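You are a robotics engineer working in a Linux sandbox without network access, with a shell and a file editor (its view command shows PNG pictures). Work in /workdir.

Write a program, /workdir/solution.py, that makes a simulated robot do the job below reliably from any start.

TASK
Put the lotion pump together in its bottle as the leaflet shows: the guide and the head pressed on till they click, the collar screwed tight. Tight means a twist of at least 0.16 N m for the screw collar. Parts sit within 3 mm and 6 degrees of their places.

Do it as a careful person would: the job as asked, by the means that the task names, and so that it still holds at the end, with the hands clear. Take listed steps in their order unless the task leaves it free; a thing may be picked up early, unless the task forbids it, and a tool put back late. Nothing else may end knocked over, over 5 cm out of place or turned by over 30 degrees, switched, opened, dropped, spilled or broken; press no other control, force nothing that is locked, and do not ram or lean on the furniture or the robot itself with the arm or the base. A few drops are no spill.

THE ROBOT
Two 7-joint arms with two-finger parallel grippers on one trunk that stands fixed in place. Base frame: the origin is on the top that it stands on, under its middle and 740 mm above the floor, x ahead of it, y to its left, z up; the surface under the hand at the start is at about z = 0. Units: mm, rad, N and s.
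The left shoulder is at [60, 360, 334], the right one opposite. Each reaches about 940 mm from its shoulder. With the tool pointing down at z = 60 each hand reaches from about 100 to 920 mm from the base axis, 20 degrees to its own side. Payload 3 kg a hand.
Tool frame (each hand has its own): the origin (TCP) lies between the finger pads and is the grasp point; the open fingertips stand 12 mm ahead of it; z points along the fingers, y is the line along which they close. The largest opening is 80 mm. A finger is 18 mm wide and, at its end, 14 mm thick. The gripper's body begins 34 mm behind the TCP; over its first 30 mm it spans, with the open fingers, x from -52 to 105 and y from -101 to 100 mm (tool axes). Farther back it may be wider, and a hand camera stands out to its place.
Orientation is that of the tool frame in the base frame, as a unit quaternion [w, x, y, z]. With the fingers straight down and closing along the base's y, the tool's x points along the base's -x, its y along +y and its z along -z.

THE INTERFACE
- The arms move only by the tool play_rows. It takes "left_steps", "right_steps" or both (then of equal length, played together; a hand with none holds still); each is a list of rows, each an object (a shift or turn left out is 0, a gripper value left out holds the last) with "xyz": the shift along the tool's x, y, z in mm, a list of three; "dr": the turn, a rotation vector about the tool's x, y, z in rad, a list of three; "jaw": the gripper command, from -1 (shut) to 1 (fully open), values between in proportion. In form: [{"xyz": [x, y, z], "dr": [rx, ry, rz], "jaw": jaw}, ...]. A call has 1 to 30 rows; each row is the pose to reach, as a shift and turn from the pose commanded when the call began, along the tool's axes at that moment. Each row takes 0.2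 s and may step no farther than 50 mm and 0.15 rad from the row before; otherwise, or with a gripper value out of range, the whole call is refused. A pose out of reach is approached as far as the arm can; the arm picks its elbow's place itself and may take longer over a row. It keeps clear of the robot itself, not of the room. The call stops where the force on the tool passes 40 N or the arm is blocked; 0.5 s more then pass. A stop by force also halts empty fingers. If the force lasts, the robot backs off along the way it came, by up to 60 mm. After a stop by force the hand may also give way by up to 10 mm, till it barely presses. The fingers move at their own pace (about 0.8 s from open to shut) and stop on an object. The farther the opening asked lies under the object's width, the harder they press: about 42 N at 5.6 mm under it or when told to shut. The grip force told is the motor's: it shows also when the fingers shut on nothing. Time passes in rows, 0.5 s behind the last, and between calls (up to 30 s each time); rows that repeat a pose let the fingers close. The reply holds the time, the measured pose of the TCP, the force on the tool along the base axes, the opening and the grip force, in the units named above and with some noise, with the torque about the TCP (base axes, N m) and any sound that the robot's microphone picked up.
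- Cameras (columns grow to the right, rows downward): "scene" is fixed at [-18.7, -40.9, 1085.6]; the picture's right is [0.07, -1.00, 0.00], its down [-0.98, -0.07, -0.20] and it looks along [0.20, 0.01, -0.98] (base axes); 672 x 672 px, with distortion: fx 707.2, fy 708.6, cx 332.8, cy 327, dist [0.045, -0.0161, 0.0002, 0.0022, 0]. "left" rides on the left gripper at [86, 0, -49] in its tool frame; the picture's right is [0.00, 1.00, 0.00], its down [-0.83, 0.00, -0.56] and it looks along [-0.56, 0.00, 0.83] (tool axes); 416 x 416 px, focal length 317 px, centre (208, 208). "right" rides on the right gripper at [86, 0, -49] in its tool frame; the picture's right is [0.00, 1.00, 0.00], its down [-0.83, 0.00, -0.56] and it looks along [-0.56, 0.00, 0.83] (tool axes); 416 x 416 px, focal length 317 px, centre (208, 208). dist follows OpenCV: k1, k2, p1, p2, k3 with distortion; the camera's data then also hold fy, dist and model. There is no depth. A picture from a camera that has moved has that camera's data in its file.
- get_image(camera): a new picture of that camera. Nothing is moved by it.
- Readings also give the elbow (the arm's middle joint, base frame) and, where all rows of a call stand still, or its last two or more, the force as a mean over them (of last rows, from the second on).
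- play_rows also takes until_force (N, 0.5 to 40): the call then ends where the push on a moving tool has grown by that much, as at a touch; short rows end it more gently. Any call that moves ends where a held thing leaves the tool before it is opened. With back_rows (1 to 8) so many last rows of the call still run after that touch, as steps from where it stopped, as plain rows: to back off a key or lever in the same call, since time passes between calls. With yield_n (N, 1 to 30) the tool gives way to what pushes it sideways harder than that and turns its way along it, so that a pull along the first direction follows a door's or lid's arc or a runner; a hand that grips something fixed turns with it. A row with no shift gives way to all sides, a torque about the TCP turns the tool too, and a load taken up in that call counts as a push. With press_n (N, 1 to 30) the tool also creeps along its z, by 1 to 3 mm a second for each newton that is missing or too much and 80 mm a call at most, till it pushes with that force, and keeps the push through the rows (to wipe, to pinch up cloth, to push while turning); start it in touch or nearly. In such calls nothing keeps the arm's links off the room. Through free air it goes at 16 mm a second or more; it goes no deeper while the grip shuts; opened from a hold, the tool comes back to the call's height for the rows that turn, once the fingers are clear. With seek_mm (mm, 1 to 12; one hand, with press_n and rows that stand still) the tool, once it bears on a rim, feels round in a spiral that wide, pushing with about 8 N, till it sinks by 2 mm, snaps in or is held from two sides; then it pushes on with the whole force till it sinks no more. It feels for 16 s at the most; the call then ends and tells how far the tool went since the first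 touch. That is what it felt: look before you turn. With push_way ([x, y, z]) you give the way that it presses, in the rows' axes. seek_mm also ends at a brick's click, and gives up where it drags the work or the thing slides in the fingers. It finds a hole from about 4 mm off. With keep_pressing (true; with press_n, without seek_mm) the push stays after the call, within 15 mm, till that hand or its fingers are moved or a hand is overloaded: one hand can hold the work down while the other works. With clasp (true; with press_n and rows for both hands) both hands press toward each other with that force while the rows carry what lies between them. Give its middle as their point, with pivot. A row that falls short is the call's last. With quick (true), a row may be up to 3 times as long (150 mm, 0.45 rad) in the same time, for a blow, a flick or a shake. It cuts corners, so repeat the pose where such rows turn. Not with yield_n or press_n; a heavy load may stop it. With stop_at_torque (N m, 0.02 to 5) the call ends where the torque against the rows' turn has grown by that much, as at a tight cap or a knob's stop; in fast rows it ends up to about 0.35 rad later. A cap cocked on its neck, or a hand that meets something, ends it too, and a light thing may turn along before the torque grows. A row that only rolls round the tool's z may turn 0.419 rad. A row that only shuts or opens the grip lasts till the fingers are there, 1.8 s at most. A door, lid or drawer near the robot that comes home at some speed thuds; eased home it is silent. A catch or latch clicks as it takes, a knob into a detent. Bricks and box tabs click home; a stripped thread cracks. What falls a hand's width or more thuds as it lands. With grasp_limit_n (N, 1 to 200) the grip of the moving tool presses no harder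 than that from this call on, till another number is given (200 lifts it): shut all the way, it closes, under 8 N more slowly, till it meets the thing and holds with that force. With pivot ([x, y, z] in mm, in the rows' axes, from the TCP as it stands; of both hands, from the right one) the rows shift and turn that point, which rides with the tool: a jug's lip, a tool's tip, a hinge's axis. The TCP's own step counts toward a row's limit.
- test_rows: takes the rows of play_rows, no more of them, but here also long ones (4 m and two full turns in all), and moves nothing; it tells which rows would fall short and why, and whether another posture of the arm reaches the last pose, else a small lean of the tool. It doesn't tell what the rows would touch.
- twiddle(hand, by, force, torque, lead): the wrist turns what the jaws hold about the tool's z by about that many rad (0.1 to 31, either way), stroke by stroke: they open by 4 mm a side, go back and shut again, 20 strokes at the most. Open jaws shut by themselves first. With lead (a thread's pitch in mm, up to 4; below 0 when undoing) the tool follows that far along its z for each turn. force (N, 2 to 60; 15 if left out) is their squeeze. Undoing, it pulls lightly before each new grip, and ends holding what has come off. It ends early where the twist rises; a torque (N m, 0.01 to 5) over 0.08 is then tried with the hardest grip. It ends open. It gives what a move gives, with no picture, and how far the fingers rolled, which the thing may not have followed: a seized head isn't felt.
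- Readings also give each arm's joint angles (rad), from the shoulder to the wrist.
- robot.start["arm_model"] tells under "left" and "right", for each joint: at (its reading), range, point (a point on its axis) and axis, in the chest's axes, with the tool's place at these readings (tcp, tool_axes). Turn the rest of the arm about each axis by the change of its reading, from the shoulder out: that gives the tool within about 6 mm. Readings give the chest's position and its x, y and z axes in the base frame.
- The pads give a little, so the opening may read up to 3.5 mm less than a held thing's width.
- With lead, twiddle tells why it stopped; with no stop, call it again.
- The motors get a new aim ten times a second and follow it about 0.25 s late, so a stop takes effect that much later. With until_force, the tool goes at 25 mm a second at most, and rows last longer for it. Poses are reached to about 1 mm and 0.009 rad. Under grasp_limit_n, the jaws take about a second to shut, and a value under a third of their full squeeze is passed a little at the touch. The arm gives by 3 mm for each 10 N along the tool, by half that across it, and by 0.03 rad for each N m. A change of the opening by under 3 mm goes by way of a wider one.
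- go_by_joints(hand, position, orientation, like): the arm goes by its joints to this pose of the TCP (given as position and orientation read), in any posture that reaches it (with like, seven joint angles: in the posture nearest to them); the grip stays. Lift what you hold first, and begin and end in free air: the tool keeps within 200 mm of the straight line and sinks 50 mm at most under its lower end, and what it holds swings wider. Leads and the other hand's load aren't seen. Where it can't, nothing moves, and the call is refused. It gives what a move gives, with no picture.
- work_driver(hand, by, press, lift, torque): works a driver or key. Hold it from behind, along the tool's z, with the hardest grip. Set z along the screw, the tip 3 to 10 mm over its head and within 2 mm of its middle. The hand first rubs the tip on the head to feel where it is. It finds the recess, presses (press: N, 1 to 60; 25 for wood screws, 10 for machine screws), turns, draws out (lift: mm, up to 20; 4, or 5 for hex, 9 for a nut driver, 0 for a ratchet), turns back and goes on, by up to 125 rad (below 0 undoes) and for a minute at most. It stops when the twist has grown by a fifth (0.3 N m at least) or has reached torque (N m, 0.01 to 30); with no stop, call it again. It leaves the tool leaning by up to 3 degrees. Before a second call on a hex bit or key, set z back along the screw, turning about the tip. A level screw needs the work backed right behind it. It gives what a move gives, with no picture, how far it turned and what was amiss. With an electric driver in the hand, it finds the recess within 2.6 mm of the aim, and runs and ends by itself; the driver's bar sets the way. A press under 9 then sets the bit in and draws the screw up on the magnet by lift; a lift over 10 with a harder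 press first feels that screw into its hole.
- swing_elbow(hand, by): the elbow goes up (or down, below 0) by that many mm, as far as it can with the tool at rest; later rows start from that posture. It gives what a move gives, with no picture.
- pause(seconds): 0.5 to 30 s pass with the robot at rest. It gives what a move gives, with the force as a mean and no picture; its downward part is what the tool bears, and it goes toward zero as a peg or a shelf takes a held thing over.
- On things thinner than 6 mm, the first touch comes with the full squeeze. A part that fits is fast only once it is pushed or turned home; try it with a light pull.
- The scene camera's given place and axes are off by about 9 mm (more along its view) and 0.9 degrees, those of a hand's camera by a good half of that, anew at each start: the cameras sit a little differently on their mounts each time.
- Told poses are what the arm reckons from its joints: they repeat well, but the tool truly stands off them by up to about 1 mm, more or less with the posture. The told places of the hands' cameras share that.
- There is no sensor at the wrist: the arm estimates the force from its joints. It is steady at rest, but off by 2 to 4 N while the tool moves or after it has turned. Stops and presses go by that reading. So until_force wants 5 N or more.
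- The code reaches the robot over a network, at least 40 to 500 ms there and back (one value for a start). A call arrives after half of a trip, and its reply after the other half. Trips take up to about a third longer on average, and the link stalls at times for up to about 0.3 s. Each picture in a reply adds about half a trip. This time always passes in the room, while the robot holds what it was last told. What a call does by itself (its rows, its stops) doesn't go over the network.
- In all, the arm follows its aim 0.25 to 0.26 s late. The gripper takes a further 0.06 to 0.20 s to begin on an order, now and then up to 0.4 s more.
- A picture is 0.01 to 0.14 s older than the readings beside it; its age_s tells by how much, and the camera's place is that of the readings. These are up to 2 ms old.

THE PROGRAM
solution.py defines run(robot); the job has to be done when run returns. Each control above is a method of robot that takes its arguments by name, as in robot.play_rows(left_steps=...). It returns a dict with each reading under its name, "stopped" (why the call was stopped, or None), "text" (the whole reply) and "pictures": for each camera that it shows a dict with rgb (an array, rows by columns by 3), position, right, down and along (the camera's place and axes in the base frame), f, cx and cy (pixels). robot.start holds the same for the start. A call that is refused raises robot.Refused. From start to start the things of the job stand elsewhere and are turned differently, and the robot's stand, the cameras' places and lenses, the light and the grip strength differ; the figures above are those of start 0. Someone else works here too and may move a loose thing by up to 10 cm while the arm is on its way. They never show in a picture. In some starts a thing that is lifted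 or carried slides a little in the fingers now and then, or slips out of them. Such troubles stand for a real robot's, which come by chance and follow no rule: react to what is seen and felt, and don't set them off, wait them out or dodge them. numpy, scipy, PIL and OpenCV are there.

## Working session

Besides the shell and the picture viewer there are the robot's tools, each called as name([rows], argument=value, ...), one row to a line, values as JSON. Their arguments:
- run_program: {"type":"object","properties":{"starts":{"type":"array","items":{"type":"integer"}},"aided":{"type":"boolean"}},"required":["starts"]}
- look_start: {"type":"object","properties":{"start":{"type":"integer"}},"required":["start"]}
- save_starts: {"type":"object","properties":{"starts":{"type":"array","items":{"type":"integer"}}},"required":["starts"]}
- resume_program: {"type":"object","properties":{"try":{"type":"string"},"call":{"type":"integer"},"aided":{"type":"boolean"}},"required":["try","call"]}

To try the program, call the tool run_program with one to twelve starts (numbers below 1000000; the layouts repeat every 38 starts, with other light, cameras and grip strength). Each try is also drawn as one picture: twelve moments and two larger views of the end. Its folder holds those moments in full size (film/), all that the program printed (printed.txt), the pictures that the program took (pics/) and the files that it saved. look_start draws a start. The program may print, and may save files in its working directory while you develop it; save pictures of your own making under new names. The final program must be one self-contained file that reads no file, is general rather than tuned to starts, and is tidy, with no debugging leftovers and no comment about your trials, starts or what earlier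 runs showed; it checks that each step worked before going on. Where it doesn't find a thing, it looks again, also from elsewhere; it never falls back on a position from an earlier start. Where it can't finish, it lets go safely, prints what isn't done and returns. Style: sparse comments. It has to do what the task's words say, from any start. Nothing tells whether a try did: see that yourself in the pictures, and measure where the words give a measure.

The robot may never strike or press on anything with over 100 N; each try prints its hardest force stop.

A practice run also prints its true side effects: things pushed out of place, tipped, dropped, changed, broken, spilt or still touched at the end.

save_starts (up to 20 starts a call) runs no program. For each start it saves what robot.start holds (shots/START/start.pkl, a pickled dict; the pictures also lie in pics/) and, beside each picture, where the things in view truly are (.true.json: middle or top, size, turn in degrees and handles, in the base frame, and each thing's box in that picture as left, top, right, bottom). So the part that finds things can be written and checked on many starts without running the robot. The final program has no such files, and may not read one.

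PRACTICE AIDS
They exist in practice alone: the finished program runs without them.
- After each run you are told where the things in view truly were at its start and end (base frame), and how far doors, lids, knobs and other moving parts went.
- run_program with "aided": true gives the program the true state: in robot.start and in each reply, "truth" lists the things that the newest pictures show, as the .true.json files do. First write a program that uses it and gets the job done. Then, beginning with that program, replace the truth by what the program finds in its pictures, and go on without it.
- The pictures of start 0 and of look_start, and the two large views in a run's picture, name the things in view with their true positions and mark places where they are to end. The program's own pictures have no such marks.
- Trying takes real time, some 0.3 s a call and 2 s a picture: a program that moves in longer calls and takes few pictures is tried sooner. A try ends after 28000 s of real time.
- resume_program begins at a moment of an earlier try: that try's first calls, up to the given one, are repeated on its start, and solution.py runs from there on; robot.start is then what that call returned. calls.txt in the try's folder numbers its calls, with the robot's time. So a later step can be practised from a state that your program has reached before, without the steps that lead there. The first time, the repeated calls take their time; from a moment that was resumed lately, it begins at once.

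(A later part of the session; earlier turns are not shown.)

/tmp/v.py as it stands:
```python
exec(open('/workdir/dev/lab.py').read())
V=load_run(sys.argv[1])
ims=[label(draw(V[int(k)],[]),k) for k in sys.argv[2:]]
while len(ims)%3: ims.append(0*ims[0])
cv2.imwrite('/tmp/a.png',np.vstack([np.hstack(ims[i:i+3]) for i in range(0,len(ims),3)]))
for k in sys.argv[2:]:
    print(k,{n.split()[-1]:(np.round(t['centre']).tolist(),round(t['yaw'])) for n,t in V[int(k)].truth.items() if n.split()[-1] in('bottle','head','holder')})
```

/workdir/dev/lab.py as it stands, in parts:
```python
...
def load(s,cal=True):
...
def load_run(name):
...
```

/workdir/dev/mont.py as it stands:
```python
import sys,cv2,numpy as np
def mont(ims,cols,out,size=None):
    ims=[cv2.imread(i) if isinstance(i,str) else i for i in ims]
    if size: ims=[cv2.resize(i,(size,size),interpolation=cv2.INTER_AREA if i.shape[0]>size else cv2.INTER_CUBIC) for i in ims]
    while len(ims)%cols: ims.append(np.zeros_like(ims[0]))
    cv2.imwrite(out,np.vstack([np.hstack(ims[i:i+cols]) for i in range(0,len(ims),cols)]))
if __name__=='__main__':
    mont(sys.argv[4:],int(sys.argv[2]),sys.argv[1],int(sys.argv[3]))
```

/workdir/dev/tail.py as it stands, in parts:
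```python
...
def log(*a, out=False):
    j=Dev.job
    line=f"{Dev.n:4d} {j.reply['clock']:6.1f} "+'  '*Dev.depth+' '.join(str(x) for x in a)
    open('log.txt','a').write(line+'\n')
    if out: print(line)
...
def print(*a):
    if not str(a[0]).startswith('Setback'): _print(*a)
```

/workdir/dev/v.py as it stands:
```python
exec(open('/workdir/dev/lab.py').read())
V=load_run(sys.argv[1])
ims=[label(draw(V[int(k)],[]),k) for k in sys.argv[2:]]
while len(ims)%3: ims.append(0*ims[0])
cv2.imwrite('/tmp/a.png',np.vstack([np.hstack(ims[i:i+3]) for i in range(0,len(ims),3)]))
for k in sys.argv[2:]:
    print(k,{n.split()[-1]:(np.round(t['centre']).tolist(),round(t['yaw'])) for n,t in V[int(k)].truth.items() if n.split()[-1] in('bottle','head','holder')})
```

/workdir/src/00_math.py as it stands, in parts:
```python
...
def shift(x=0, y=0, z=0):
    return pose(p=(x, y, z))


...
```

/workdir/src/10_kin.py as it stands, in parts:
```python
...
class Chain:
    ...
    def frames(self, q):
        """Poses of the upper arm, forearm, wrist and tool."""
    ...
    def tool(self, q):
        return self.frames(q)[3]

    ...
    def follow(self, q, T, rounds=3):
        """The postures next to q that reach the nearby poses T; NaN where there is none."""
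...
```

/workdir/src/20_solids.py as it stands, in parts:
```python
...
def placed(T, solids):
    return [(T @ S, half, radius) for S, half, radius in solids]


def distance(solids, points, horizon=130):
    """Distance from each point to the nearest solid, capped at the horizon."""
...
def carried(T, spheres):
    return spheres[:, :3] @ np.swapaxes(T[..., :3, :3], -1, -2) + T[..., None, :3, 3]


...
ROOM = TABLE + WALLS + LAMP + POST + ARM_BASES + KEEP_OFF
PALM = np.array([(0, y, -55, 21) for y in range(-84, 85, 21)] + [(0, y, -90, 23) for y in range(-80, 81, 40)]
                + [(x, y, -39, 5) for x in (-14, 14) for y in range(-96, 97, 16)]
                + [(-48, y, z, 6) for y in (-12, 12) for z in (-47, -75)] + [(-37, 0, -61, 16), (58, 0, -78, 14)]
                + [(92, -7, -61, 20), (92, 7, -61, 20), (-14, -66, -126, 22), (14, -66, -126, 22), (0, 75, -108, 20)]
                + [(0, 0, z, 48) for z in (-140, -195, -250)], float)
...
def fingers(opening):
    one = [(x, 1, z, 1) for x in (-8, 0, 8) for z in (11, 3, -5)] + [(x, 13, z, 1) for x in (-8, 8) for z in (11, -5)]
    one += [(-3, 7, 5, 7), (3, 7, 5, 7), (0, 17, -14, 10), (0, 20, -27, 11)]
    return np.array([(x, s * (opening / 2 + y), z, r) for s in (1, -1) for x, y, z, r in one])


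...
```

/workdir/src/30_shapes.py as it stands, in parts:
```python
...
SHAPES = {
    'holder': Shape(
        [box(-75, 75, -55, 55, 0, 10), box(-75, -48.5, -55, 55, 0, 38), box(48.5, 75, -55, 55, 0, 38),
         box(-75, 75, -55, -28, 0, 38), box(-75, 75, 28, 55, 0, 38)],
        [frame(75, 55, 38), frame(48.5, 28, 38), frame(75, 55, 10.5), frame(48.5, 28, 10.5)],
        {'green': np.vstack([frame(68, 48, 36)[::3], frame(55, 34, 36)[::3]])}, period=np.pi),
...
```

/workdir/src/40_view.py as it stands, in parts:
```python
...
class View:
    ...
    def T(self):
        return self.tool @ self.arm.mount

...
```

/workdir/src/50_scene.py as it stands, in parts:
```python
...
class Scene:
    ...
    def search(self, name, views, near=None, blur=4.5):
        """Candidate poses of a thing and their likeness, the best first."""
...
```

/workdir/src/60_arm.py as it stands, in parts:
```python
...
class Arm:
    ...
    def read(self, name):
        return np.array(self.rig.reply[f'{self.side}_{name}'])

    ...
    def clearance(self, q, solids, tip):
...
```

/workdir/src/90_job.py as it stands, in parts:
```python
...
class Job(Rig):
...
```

run_program(starts=[13,74,59,66,67,70,71,72,73,75], aided=true)

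```text
start 13: the program ran to its end; ended at 1000 s after 531 calls; force stops 0; side effects: none; picture: runs/043_start13/film.png
truly, at the start (base frame, mm): bottle holder middle [330.0, -31.0, 19.0], turned 143.0 degrees; oblong lotion bottle middle [131.0, 208.0, 27.0], turned 78.0 degrees; pump barrel middle [344.0, 325.0, 43.0], turned -178.0 degrees; dip tube middle [132.0, 23.0, 38.0], turned 63.0 degrees; pump spring middle [155.0, -239.0, 20.0], turned -72.0 degrees; pump plunger middle [105.0, 74.0, 31.0], turned 24.0 degrees; stem guide middle [362.0, -340.0, 9.0], turned -48.0 degrees; screw collar middle [383.0, 150.0, 20.0], turned -153.0 degrees; pump head middle [138.0, -135.0, 12.0], turned 97.0 degrees; lotion pump leaflet middle [551.0, -304.0, 133.0], turned -90.0 degrees; large pump parts board middle [321.0, 181.0, 20.0], turned -88.0 degrees
truly, at the end (base frame, mm): bottle holder middle [330.0, -31.0, 19.0], turned 143.0 degrees; oblong lotion bottle middle [330.0, -32.0, 77.0], turned 143.0 degrees; pump barrel middle [330.0, -32.0, 117.0], turned -158.0 degrees; dip tube middle [330.0, -33.0, 56.0], turned 112.0 degrees; pump plunger middle [330.0, -32.0, 165.0], turned 29.0 degrees; stem guide middle [330.0, -32.0, 161.0], turned 9.0 degrees; screw collar middle [330.0, -32.0, 139.0], turned 147.0 degrees; pump head middle [314.0, -20.0, 197.0], turned 143.0 degrees
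The pump is assembled.
 528  999.7 END head 1295s real 113 pics 296 MB

start 74: the program ran to its end; ended at 699 s after 487 calls; force stops 0; side effects: none; picture: runs/043_start74/film.png
truly, at the start (base frame, mm): bottle holder middle [260.0, -120.0, 19.0], turned -90.0 degrees; oblong lotion bottle middle [304.0, 252.0, 67.0], turned -139.0 degrees; pump barrel middle [489.0, 99.0, 16.0], turned 95.0 degrees; dip tube middle [245.0, 143.0, 47.0], turned -52.0 degrees; steel valve ball middle [464.0, -28.0, 6.0], turned 62.0 degrees; pump spring middle [164.0, -416.0, 9.0], turned 106.0 degrees; pump plunger middle [475.0, 25.0, 31.0], turned -144.0 degrees; stem guide middle [406.0, -417.0, 9.0], turned -19.0 degrees; screw collar middle [333.0, 7.0, 20.0], turned -120.0 degrees; lotion pump leaflet middle [559.0, -400.0, 133.0], turned -84.0 degrees; small pump parts board middle [287.0, -333.0, 11.0], turned -92.0 degrees; large pump parts board middle [319.0, 77.0, 20.0], turned -87.0 degrees
truly, at the end (base frame, mm): bottle holder middle [260.0, -120.0, 19.0], turned -90.0 degrees; oblong lotion bottle middle [260.0, -120.0, 77.0], turned -91.0 degrees; pump barrel middle [261.0, -120.0, 117.0], turned -13.0 degrees; pump plunger middle [261.0, -120.0, 165.0], turned -148.0 degrees; stem guide middle [261.0, -120.0, 161.0], turned 23.0 degrees; screw collar middle [260.0, -120.0, 139.0], turned -132.0 degrees; pump head middle [261.0, -99.0, 197.0], turned 90.0 degrees
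The pump is assembled.
 487  699.2 END head 1073s real 105 pics 380 MB

start 59: the program ran to its end; ended at 789 s after 457 calls; force stops 0; side effects: none; picture: runs/043_start59/film.png
truly, at the start (base frame, mm): bottle holder middle [155.0, 88.0, 19.0], turned -94.0 degrees; oblong lotion bottle middle [344.0, 414.0, 73.0], turned -56.0 degrees; pump barrel middle [368.0, 141.0, 43.0], turned -28.0 degrees; dip tube middle [230.0, 264.0, 47.0], turned -156.0 degrees; pump spring middle [372.0, -185.0, 29.0], turned -26.0 degrees; pump plunger middle [301.0, 84.0, 31.0], turned 168.0 degrees; stem guide middle [489.0, 56.0, 9.0], turned 73.0 degrees; screw collar middle [563.0, 114.0, 11.0], turned -119.0 degrees; pump head middle [238.0, -132.0, 21.0], turned -50.0 degrees; lotion pump leaflet middle [554.0, -194.0, 133.0], turned -90.0 degrees; large pump parts board middle [323.0, 294.0, 20.0], turned -93.0 degrees; small pump parts board middle [278.0, -132.0, 11.0], turned -89.0 degrees
truly, at the end (base frame, mm): bottle holder middle [155.0, 88.0, 19.0], turned -94.0 degrees; oblong lotion bottle middle [155.0, 87.0, 77.0], turned -94.0 degrees; pump barrel middle [155.0, 86.0, 117.0], turned -84.0 degrees; pump plunger middle [155.0, 86.0, 165.0], turned 166.0 degrees; stem guide middle [155.0, 86.0, 161.0], turned 35.0 degrees; screw collar middle [155.0, 87.0, 139.0], turned 101.0 degrees; pump head middle [154.0, 65.0, 197.0], turned -93.0 degrees
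 380  658.2     TROUBLE pick the head is no longer where it was seen
The pump is assembled.
 457  789.2 END head 1144s real 112 pics 276 MB

start 66: the program ran to its end; ended at 597 s after 411 calls; force stops 0; side effects: none; picture: runs/043_start66/film.png
truly, at the start (base frame, mm): bottle holder middle [200.0, 31.0, 19.0], turned -144.0 degrees; oblong lotion bottle middle [363.0, 304.0, 76.0], turned 14.0 degrees; pump barrel middle [155.0, 229.0, 43.0], turned -21.0 degrees; dip tube middle [480.0, 113.0, 38.0], turned 166.0 degrees; pump spring middle [392.0, -160.0, 29.0], turned 163.0 degrees; pump plunger middle [287.0, -183.0, 40.0], turned -114.0 degrees; stem guide middle [347.0, -177.0, 18.0], turned -15.0 degrees; screw collar middle [311.0, 169.0, 20.0], turned 12.0 degrees; pump head middle [58.0, -193.0, 12.0], turned -104.0 degrees; lotion pump leaflet middle [547.0, -246.0, 133.0], turned -99.0 degrees; small pump parts board middle [295.0, -170.0, 11.0], turned -90.0 degrees; large pump parts board middle [307.0, 243.0, 20.0], turned -90.0 degrees
truly, at the end (base frame, mm): bottle holder middle [201.0, 30.0, 19.0], turned -147.0 degrees; oblong lotion bottle middle [201.0, 30.0, 77.0], turned 32.0 degrees; pump barrel middle [201.0, 30.0, 117.0], turned 15.0 degrees; pump plunger middle [201.0, 30.0, 165.0], turned -88.0 degrees; stem guide middle [201.0, 30.0, 161.0], turned 26.0 degrees; screw collar middle [201.0, 30.0, 139.0], turned -8.0 degrees; pump head middle [218.0, 42.0, 196.0], turned 37.0 degrees
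The pump is assembled.
 411  597.1 END head 947s real 95 pics 256 MB

start 67: the program ran to its end; ended at 626 s after 339 calls; force stops 0; side effects: none; picture: runs/043_start67/film.png
truly, at the start (base frame, mm): bottle holder middle [195.0, -24.0, 19.0], turned 165.0 degrees; oblong lotion bottle middle [449.0, 297.0, 67.0], turned 152.0 degrees; pump barrel middle [317.0, 234.0, 52.0], turned -83.0 degrees; dip tube middle [348.0, 321.0, 38.0], turned 133.0 degrees; steel valve ball middle [400.0, 57.0, 6.0], turned 53.0 degrees; pump spring middle [188.0, -104.0, 10.0], turned 79.0 degrees; pump plunger middle [233.0, -344.0, 31.0], turned -37.0 degrees; stem guide middle [327.0, -36.0, 9.0], turned -146.0 degrees; screw collar middle [173.0, 241.0, 20.0], turned -3.0 degrees; pump head middle [274.0, -232.0, 21.0], turned 8.0 degrees; lotion pump leaflet middle [557.0, -280.0, 133.0], turned -81.0 degrees; small pump parts board middle [302.0, -215.0, 11.0], turned -94.0 degrees; large pump parts board middle [281.0, 186.0, 20.0], turned -92.0 degrees
truly, at the end (base frame, mm): bottle holder middle [196.0, -24.0, 19.0], turned 166.0 degrees; oblong lotion bottle middle [196.0, -23.0, 77.0], turned 165.0 degrees; pump barrel middle [197.0, -23.0, 117.0], turned -136.0 degrees; dip tube middle [197.0, -23.0, 56.0], turned 104.0 degrees; pump spring middle [188.0, -104.0, 10.0], turned 79.0 degrees; pump plunger middle [233.0, -344.0, 31.0], turned -37.0 degrees; stem guide middle [327.0, -36.0, 9.0], turned -146.0 degrees; screw collar middle [173.0, 241.0, 20.0], turned -3.0 degrees; pump head middle [274.0, -232.0, 21.0], turned 8.0 degrees
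 186  304.9     TROUBLE make_room the hand met something on its way to the spring
 208  352.2     TROUBLE make_room the hand met something on its way to the spring
 229  396.5     TROUBLE make_room the hand met something on its way to the spring
 250  441.4     TROUBLE make_room the hand met something on its way to the spring
 271  487.6     TROUBLE make_room the hand met something on its way to the spring
 292  532.9     TROUBLE make_room the hand met something on its way to the spring
 313  575.0     TROUBLE make_room the hand met something on its way to the spring
 334  617.1     TROUBLE make_room the hand met something on its way to the spring
Not done: fitting the spring, fitting the plunger, fitting the guide, fitting the collar, tightening the collar, fitting the head.
 339  625.8 END ball 738s real 74 pics 380 MB

start 70: the program ran to its end; ended at 576 s after 410 calls; force stops 0; side effects: none; picture: runs/043_start70/film.png
truly, at the start (base frame, mm): bottle holder middle [245.0, -114.0, 19.0], turned 39.0 degrees; oblong lotion bottle middle [429.0, 118.0, 76.0], turned 20.0 degrees; pump barrel middle [260.0, 101.0, 52.0], turned -163.0 degrees; dip tube middle [415.0, 42.0, 47.0], turned -170.0 degrees; steel valve ball middle [385.0, -232.0, 15.0], turned 64.0 degrees; pump spring middle [310.0, -350.0, 29.0], turned -147.0 degrees; pump plunger middle [216.0, -280.0, 40.0], turned 144.0 degrees; stem guide middle [229.0, -367.0, 18.0], turned 0.0 degrees; screw collar middle [545.0, 15.0, 11.0], turned 27.0 degrees; pump head middle [231.0, -451.0, 12.0], turned 37.0 degrees; lotion pump leaflet middle [559.0, -381.0, 133.0], turned -81.0 degrees; large pump parts board middle [329.0, 106.0, 20.0], turned -90.0 degrees;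 small pump parts board middle [312.0, -312.0, 11.0], turned -90.0 degrees
truly, at the end (base frame, mm): bottle holder middle [245.0, -114.0, 19.0], turned 39.0 degrees; oblong lotion bottle middle [246.0, -114.0, 77.0], turned 39.0 degrees; pump barrel middle [247.0, -114.0, 117.0], turned -165.0 degrees; dip tube middle [248.0, -114.0, 56.0], turned 120.0 degrees; pump plunger middle [247.0, -114.0, 165.0], turned 115.0 degrees; stem guide middle [247.0, -114.0, 161.0], turned -46.0 degrees; screw collar middle [246.0, -114.0, 139.0], turned -76.0 degrees; pump head middle [263.0, -101.0, 195.0], turned 40.0 degrees
The pump is assembled.
 410  575.6 END head 974s real 95 pics 253 MB

start 71: the program ran to its end; ended at 745 s after 448 calls; force stops 0; side effects: none; picture: runs/043_start71/film.png
truly, at the start (base frame, mm): bottle holder middle [293.0, -115.0, 19.0], turned 145.0 degrees; oblong lotion bottle middle [470.0, -8.0, 71.0], turned -48.0 degrees; pump barrel middle [388.0, 136.0, 52.0], turned 13.0 degrees; dip tube middle [400.0, 205.0, 38.0], turned 68.0 degrees; steel valve ball middle [366.0, -437.0, 6.0], turned 148.0 degrees; pump spring middle [268.0, -306.0, 29.0], turned -63.0 degrees; stem guide middle [411.0, -308.0, 9.0], turned 11.0 degrees; screw collar middle [186.0, 87.0, 18.0], turned -121.0 degrees; pump head middle [312.0, -502.0, 12.0], turned -176.0 degrees; lotion pump leaflet middle [573.0, -371.0, 133.0], turned -101.0 degrees; small pump parts board middle [295.0, -320.0, 11.0], turned -90.0 degrees; large pump parts board middle [305.0, 90.0, 20.0], turned -90.0 degrees
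truly, at the end (base frame, mm): bottle holder middle [293.0, -114.0, 19.0], turned 143.0 degrees; oblong lotion bottle middle [294.0, -114.0, 77.0], turned -38.0 degrees; pump barrel middle [294.0, -115.0, 117.0], turned 13.0 degrees; pump plunger middle [294.0, -115.0, 165.0], turned -8.0 degrees; stem guide middle [294.0, -115.0, 161.0], turned 38.0 degrees; screw collar middle [294.0, -114.0, 139.0], turned -143.0 degrees; pump head middle [311.0, -127.0, 196.0], turned -35.0 degrees
The pump is assembled.
 448  744.8 END head 1136s real 95 pics 254 MB

start 72: the program ran to its end; ended at 625 s after 413 calls; force stops 0; side effects: none; picture: runs/043_start72/film.png
truly, at the start (base frame, mm): bottle holder middle [296.0, -26.0, 19.0], turned 12.0 degrees; oblong lotion bottle middle [394.0, 116.0, 76.0], turned -30.0 degrees; pump barrel middle [467.0, 19.0, 43.0], turned 167.0 degrees; dip tube middle [305.0, 349.0, 38.0], turned -66.0 degrees; steel valve ball middle [250.0, -284.0, 15.0], turned -24.0 degrees; pump plunger middle [396.0, -331.0, 40.0], turned 129.0 degrees; stem guide middle [370.0, -167.0, 18.0], turned 167.0 degrees; screw collar middle [196.0, 214.0, 20.0], turned 99.0 degrees; pump head middle [238.0, -180.0, 21.0], turned 128.0 degrees; lotion pump leaflet middle [564.0, -277.0, 133.0], turned -92.0 degrees; small pump parts board middle [319.0, -240.0, 11.0], turned -101.0 degrees; large pump parts board middle [294.0, 175.0, 20.0], turned -100.0 degrees
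truly, at the end (base frame, mm): bottle holder middle [296.0, -26.0, 19.0], turned 12.0 degrees; oblong lotion bottle middle [297.0, -26.0, 77.0], turned 11.0 degrees; pump barrel middle [297.0, -27.0, 117.0], turned 159.0 degrees; dip tube middle [296.0, -27.0, 56.0], turned 179.0 degrees; pump plunger middle [297.0, -27.0, 165.0], turned -172.0 degrees; stem guide middle [297.0, -27.0, 161.0], turned 177.0 degrees; screw collar middle [297.0, -26.0, 139.0], turned 79.0 degrees; pump head middle [276.0, -32.0, 195.0], turned -167.0 degrees
The pump is assembled.
 413  625.2 END head 928s real 95 pics 265 MB

start 73: the program ran to its end; ended at 747 s after 513 calls; force stops 0; side effects: none; picture: runs/043_start73/film.png
truly, at the start (base frame, mm): bottle holder middle [255.0, 41.0, 19.0], turned 81.0 degrees; oblong lotion bottle middle [49.0, 139.0, 67.0], turned 114.0 degrees; pump barrel middle [310.0, 171.0, 52.0], turned 177.0 degrees; dip tube middle [335.0, 415.0, 38.0], turned -62.0 degrees; steel valve ball middle [135.0, -190.0, 6.0], turned -4.0 degrees; pump spring middle [228.0, -253.0, 29.0], turned 12.0 degrees; pump plunger middle [166.0, -128.0, 40.0], turned 18.0 degrees; stem guide middle [240.0, -183.0, 18.0], turned -23.0 degrees; screw collar middle [445.0, 70.0, 11.0], turned 107.0 degrees; pump head middle [313.0, -204.0, 21.0], turned 137.0 degrees; lotion pump leaflet middle [517.0, -248.0, 133.0], turned -91.0 degrees; small pump parts board middle [245.0, -170.0, 11.0], turned -90.0 degrees; large pump parts board middle [273.0, 246.0, 20.0], turned -87.0 degrees
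truly, at the end (base frame, mm): bottle holder middle [256.0, 42.0, 19.0], turned 80.0 degrees; oblong lotion bottle middle [256.0, 42.0, 77.0], turned -100.0 degrees; pump barrel middle [255.0, 41.0, 117.0], turned 148.0 degrees; dip tube middle [255.0, 42.0, 56.0], turned -134.0 degrees; pump plunger middle [255.0, 41.0, 165.0], turned 14.0 degrees; stem guide middle [255.0, 41.0, 161.0], turned 40.0 degrees; screw collar middle [256.0, 42.0, 139.0], turned 85.0 degrees; pump head middle [258.0, 62.0, 196.0], turned 81.0 degrees
The pump is assembled.
 513  746.7 END head 1238s real 111 pics 269 MB

start 75: the program ran to its end; ended at 663 s after 421 calls; force stops 0; side effects: none; picture: runs/043_start75/film.png
truly, at the start (base frame, mm): bottle holder middle [326.0, -82.0, 19.0], turned -7.0 degrees; oblong lotion bottle middle [464.0, 127.0, 72.0], turned -171.0 degrees; pump barrel middle [322.0, 193.0, 52.0], turned -67.0 degrees; dip tube middle [237.0, 225.0, 47.0], turned -38.0 degrees; steel valve ball middle [444.0, -66.0, 6.0], turned 44.0 degrees; pump spring middle [105.0, -131.0, 20.0], turned -123.0 degrees; pump plunger middle [135.0, 5.0, 31.0], turned -75.0 degrees; stem guide middle [354.0, -459.0, 9.0], turned -64.0 degrees; screw collar middle [311.0, 34.0, 16.0], turned -21.0 degrees; pump head middle [76.0, -213.0, 12.0], turned 168.0 degrees; lotion pump leaflet middle [573.0, -332.0, 133.0], turned -91.0 degrees; large pump parts board middle [307.0, 145.0, 20.0], turned -94.0 degrees; small pump parts board middle [295.0, -270.0, 11.0], turned -90.0 degrees
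truly, at the end (base frame, mm): bottle holder middle [326.0, -82.0, 19.0], turned -7.0 degrees; oblong lotion bottle middle [326.0, -82.0, 77.0], turned 172.0 degrees; pump barrel middle [326.0, -82.0, 117.0], turned -51.0 degrees; dip tube middle [326.0, -82.0, 56.0], turned 9.0 degrees; pump plunger middle [325.0, -82.0, 165.0], turned -74.0 degrees; stem guide middle [326.0, -82.0, 161.0], turned -65.0 degrees; screw collar middle [326.0, -82.0, 139.0], turned -98.0 degrees; pump head middle [305.0, -79.0, 197.0], turned 173.0 degrees
The pump is assembled.
 421  663.0 END head 1057s real 95 pics 264 MB
```

```bash
cd /workdir; python3 dev/sum.py 043; for s in 13 74 59 70 72 75; do echo $s; grep -h "YAWS\|TWIST" runs/043_start$s/log.txt | sed "s/.*YAWS//; s/.*TWIST/ tw/; s/[][()']//g; s/bottle, //; s/holder, //; s/collar, //" | paste - - ; done
```

```text
043_13 MAKE_ROOM MAKE_ROOM bot4.4 ref ref DOWN bot0.7 bar0.9 tub1.6 bal1.9 spr1.0 ver(1.2,0.0) plu0.8 gui1.2 col1.1 tw0.55/12.8 tw0.4/12.9 hea4.9 DOWN ref hea1.6
043_59 bot0.9 bar1.0 tub1.7 bal1.8 spr0.7 plu0.7 gui1.4 col1.1 tw-0.03/12.5 tw0.42/13.2 tw0.39/13.2 hea1.2 [380 pick the head is no longer where it was seen] SURVEY hea1.3
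043_66 bot0.7 bar0.9 ver(2.1,2.1) tub1.6 bal1.8 spr0.6 plu0.7 gui1.1 col1.1 tw0.67/12.6 tw0.53/12.6 hea1.8
043_67 bot0.7 bar1.0 tub1.6 bal1.7 MAKE_ROOM [186 make_room the hand met something on its way t] MAKE_ROOM [208 make_room the hand met something on its way t] MAKE_ROOM [229 make_room the hand met something on its way t] MAKE_ROOM [250 make_room the hand met something on its way t] MAKE_ROOM [271 make_room the hand met something on its way t] MAKE_ROOM [292 make_room the hand met something on its way t] MAKE_ROOM [313 make_room the hand met something on its way t] MAKE_ROOM [334 make_room the hand met something on its way t]
043_70 bot0.7 bar0.9 tub1.5 bal1.7 spr0.7 plu0.6 gui1.3 col1.2 tw0.48/13.1 tw0.72/13.1 hea1.5
043_71 bot0.7 bar0.8 tub1.5 bal1.8 spr0.8 plu1.4 ver(1.1,-1.7) gui1.3 col0.9 h4 tw0.06/12.6 tw0.36/12.7 tw0.08/12.7 tw0.6/12.8 hea1.3
043_72 bot0.7 bar0.8 tub1.7 bal1.7 spr1.1 plu0.7 gui1.2 col1.2 tw0.45/13.2 tw0.7/13.2 hea1.3
043_73 bot1.1 bar0.8 tub1.7 bal3.0 spr0.7 plu0.6 gui1.3 SURVEY col1.0 tw0.05/10.7 tw0.27/11.5 tw0.43/11.6 hea1.2
043_74 bot0.7 bar1.6 tub1.6 bal1.8 MAKE_ROOM spr3.4 DOWN spr2.2 plu0.8 gui1.4 col1.0 tw0.1/12.2 tw0.28/12.7 tw0.58/12.9 hea1.5
043_75 bot0.7 bar0.9 tub1.7 bal2.0 spr0.6 plu0.7 gui1.3 col0.9 h2 tw0.47/13.2 tw0.5/13.3 hea2.0
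13
 147.0, 139.0, 142.0, 77.0, 143.0, 19.0	 tw 0.55 turned 12.8
 147.0, 139.0, 142.0, 77.0, 143.0, 19.0	 tw 0.4 turned 12.9
74
 -109.0, 139.0, -91.0, 77.0, -90.0, 19.0	 tw 0.1 turned 12.2
 -131.0, 139.0, -91.0, 77.0, -90.0, 19.0	 tw 0.28 turned 12.7
 -132.0, 139.0, -91.0, 77.0, -90.0, 19.0	 tw 0.58 turned 12.9
59
 140.0, 139.0, -94.0, 77.0, -94.0, 19.0	 tw -0.03 turned 12.5
 102.0, 139.0, -94.0, 77.0, -94.0, 19.0	 tw 0.42 turned 13.2
 101.0, 139.0, -95.0, 77.0, -94.0, 19.0	 tw 0.39 turned 13.2
70
 -73.0, 139.0, 39.0, 77.0, 39.0, 19.0	 tw 0.48 turned 13.1
 -76.0, 139.0, 38.0, 77.0, 39.0, 19.0	 tw 0.72 turned 13.1
72
 81.0, 139.0, 12.0, 77.0, 12.0, 19.0	 tw 0.45 turned 13.2
 78.0, 139.0, 11.0, 77.0, 12.0, 19.0	 tw 0.7 turned 13.2
75
 -98.0, 139.0, 172.0, 77.0, -7.0, 19.0	 tw 0.47 turned 13.2
 -98.0, 139.0, 172.0, 77.0, -7.0, 19.0	 tw 0.5 turned 13.3
```

```bash
cd /workdir && awk '$1>=160 && $1<=190' runs/043_start67/log.txt | grep -v go_by | cut -c1-190 | tail -22; python3 dev/v.py 043_67 50 51 52 >/dev/null
```

```text
 173  274.4   look v49
 173  274.4   = find_stack [v49] -> True
 173  274.4 VER ball [2.11,0]
 173  274.4 fetch spring
 173  274.4   locate spring
 173  274.4     inspect spring T[ 208.  -100.1    9.1]tilt89.7
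 175  276.4       look v50
 178  279.8       look v51
 178  279.8     = inspect -> [0.34,T[ 207.9 -107.6    8.7]tilt90.0]
 178  279.8   = locate -> True
 178  279.8       spring err[ 0.3  0.3 -1.3] z[-4.0, 23.0] age0
 178  279.8   make_room spring
 181  295.8     . r 1 jaw  [ 407.6 -589.6  487.4] F [ 1.6  1.  -0.2] M [-0.09, 0.16, -0.25] o 0.0   
 185  301.5     look v52
 186  304.9     . r 4  {'until_force': 8} [ 233.1 -107.8   41.9] F [-1.1  0.7 -0.3] M [-0.33, -0.14, -0.23] o 0.0 STOP row 4 (right hand) F as was asked; the c  
 186  304.9     TROUBLE make_room the hand met something on its way to the spring
 186  304.9 recover
 187  306.8   . r 6   [ 233.5 -108.1   94.2] F [-1.   0.2  0.1] M [-0.26, -0.09, -0.19] o 0.0   
 188  307.6   . r 1   [ 233.9 -108.4  109. ] F [-0.3  1.1  0.7] M [-0.25, 0.08, -0.31] o 0.0   
 188  307.6 fetch spring
 188  307.6   locate spring
 188  307.6     inspect spring T[ 207.9 -107.6    8.7]tilt90.0
```

View /tmp/a.png

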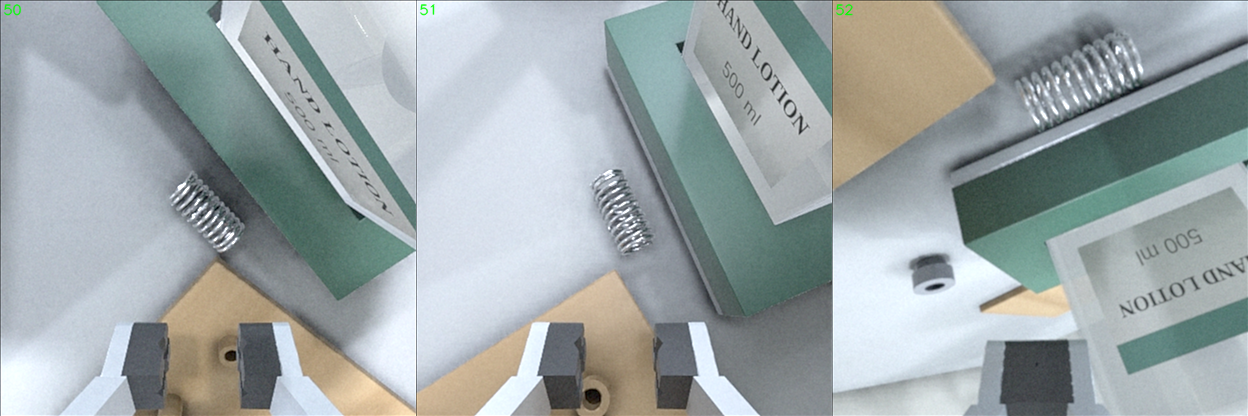

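```bash
cd /workdir && grep "until_force': 8" runs/043_start67/log.txt | cut -c1-150; cat > /tmp/w.py <<'E'
exec(open('/workdir/dev/lab.py').read())
import re
V=load_run('043_67')
stops={int(l.split()[0]):np.array(re.search(r'\} \[(.*?)\]',l)[1].split(),float) for l in open(V.dir+'/log.txt') if "until_force': 8" in l}
for k,x in enumerate(V.raw):
    if x['n']+1 in stops:
        v=V[k]; T=v.tool.copy(); T[:3,3]=stops[x['n']+1]; print(k,v.tool[:3,3],'x',T[:3,0],'z',T[:3,2])
        for n in ('holder','bottle','small board'):
            d=distance(placed(v.where[n],SHAPES[n].solids),carried(T,PALM))-PALM[:,3]; i=d.argmin(); print('  ',n,d[i].round(1),PALM[i],carried(T,PALM)[i])
E
python3 /tmp/w.py | head -12; ls view pics | head -20
```

```text
 186  304.9     . r 4  {'until_force': 8} [ 233.1 -107.8   41.9] F [-1.1  0.7 -0.3] M [-0.33, -0.14, -0.23] o 0.0 STOP row 4 (right hand) F as was ask
 208  352.2     . r 4  {'until_force': 8} [ 233.2 -107.6   42. ] F [ 0.8 -1.9  1. ] M [0.05, 0.05, 0.15] o 0.0 STOP row 4 (right hand) F as was asked;
 229  396.5     . r 4  {'until_force': 8} [ 233.6 -108.5   40.9] F [-0.7 -1.8 -0.5] M [-0.03, -0.1, 0.04] o 0.0 STOP row 4 (right hand) F as was asked
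 250  441.4     . r 4  {'until_force': 8} [ 233.1 -108.    41.5] F [-0.7  0.5  1.3] M [-0.29, -0.06, 0.1] o 0.0 STOP row 4 (right hand) F as was asked
 271  487.6     . r 4  {'until_force': 8} [ 233.4 -107.5   42.2] F [ 1.1 -0.2  1.4] M [-0.13, 0.25, 0.04] o 0.0 STOP row 4 (right hand) F as was asked
 292  532.9     . r 4  {'until_force': 8} [ 233.4 -108.    41.6] F [ 0.9 -0.5  3. ] M [-0.27, -0.24, -0.05] o 0.0 STOP row 4 (right hand) F as was ask
 313  575.0     . r 4  {'until_force': 8} [ 233.6 -108.    41.6] F [-1.9 -0.3  2.9] M [-0.27, -0.19, -0.14] o 0.0 STOP row 4 (right hand) F as was ask
 334  617.1     . r 4  {'until_force': 8} [ 232.9 -108.1   41.3] F [-0.8  0.4  1.6] M [-0.27, 0.03, -0.16] o 0.0 STOP row 4 (right hand) F as was aske
52 [ 232.87 -108.31   93.74] x [-0.56 -0.71 -0.42] z [-0.01  0.51 -0.86]
   holder 43.9 [-14. -16. -39.   5.] [ 254.59 -125.48   76.52]
   bottle 24.3 [-14.  96. -39.   5.] [161.86 -72.09 109.59]
   small board 26.9 [ 92.  -7. -61.  20.] [ 187.94 -208.1    53.48]
55 [ 232.78 -107.35   95.26] x [-0.56 -0.71 -0.42] z [-0.01  0.51 -0.86]
   holder 43.8 [-14. -16. -39.   5.] [ 254.64 -125.17   76.71]
   bottle 23.6 [-14.  96. -39.   5.] [162.03 -71.4  109.51]
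   small board 27.4 [ 92.  -7. -61.  20.] [ 187.79 -207.74   54.03]
58 [ 232.93 -108.05   88.53] x [-0.56 -0.72 -0.42] z [-0.01  0.51 -0.86]
   holder 43.5 [-14. -16. -39.   5.] [ 255.08 -125.99   75.62]
   bottle 24.7 [-14.  96. -39.   5.] [162.21 -72.61 108.35]
   small board 26.1 [ 92.  -7. -61.  20.] [ 188.59 -208.82   52.86]
pics:

view:
a.jpg
a.png
b.jpg
hand.png
ov.png
ov1.png
top.png
```

```bash
cd /workdir && cat >> /tmp/w.py <<'E'
class R_: Refused=ZeroDivisionError
r=R_(); r.start=pickle.load(open('/workdir/shots/29/start.pkl','rb')); job=Job(r); arm=job.arms[1]
v=V[52]; q=v.q
for h in (0,-20,-40,-52,-60,-70):
    q=arm.chain.follow(q,shift(z=h)@v.tool,5)
    print('H',h,q,{n:round(float(arm.clearance(q,s,fingers(0))),1) for n,s in [('self',[]),('room',ROOM)]+[(n,placed(T,SHAPES[n].solids)) for n,T in v.where.items()] if arm.clearance(q,s,fingers(0))<30})
print('H',[f[:3,3] for f in arm.chain.frames(q)])
print('H',{n:(T[:3,3].round().tolist(),round(T[2,2],1)) for n,T in v.where.items()})
E
python3 /tmp/w.py | grep ^H; ls runs/043_start67/film; grep -n "^18[3-7] " runs/043_start67/calls.txt
```

```text
H 0 [ 1.15 -0.07 -0.14  2.92  2.11  0.32 -2.04] {'bottle': 29.8}
H -20 [ 1.14  0.02 -0.15  2.89  2.2   0.37 -2.16] {'holder': 26.5, 'bottle': 29.8}
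H -40 [ 1.13  0.11 -0.16  2.86  2.28  0.42 -2.25] {'holder': 9.8, 'small board': 29.1, 'spring': 27.8, 'bottle': 24.9}
H -52 [ 1.13  0.16 -0.16  2.84  2.31  0.45 -2.3 ] {'room': 24.1, 'holder': 2.0, 'small board': 18.2, 'spring': 16.9, 'bottle': 24.9}
H -60 [ 1.13  0.2  -0.17  2.83  2.34  0.48 -2.32] {'room': 16.1, 'holder': 1.5, 'small board': 12.1, 'spring': 10.8, 'bottle': 24.9}
H -70 [ 1.13  0.24 -0.17  2.82  2.36  0.5  -2.35] {'room': 6.1, 'holder': 1.5, 'small board': 8.2, 'head': 29.6, 'spring': 7.3, 'bottle': 24.9}
H [array([ 139.28, -225.99,  621.03]), array([ 218.12, -140.64,  245.85]), array([ 218.12, -140.64,  245.85]), array([ 232.87, -108.31,   23.74])]
H {'holder': ([196.0, -23.0, -0.0], np.float64(1.0)), 'large board': ([281.0, 187.0, 0.0], np.float64(1.0)), 'small board': ([302.0, -214.0, -0.0], np.float64(1.0)), 'leaflet': ([462.0, -296.0, 4.0], np.float64(1.0)), 'collar': ([175.0, 242.0, 10.0], np.float64(1.0)), 'head': ([253.0, -234.0, 9.0], np.float64(1.0)), 'plunger': ([233.0, -345.0, 0.0], np.float64(1.0)), 'guide': ([328.0, -35.0, 1.0], np.float64(1.0)), 'spring': ([208.0, -108.0, 9.0], np.float64(0.0)), 'bottle': ([196.0, -23.0, 10.0], np.float64(1.0)), 'barrel': ([196.0, -23.0, 74.0], np.float64(1.0)), 'tube': ([196.0, -23.0, 19.0], np.float64(1.0)), 'ball': ([196.0, -23.0, 84.0], np.float64(1.0))}
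00_0s.png
01_24s.png
02_48s.png
03_105s.png
04_131s.png
05_164s.png
06_220s.png
07_278s.png
08_343s.png
09_427s.png
10_528s.png
11_626s.png
183:183 300.4 s go_by_joints
184:184 301.5 s go_by_joints
185:185 301.7 s get_image
186:186 304.9 s play_rows
187:187 306.8 s play_rows
```

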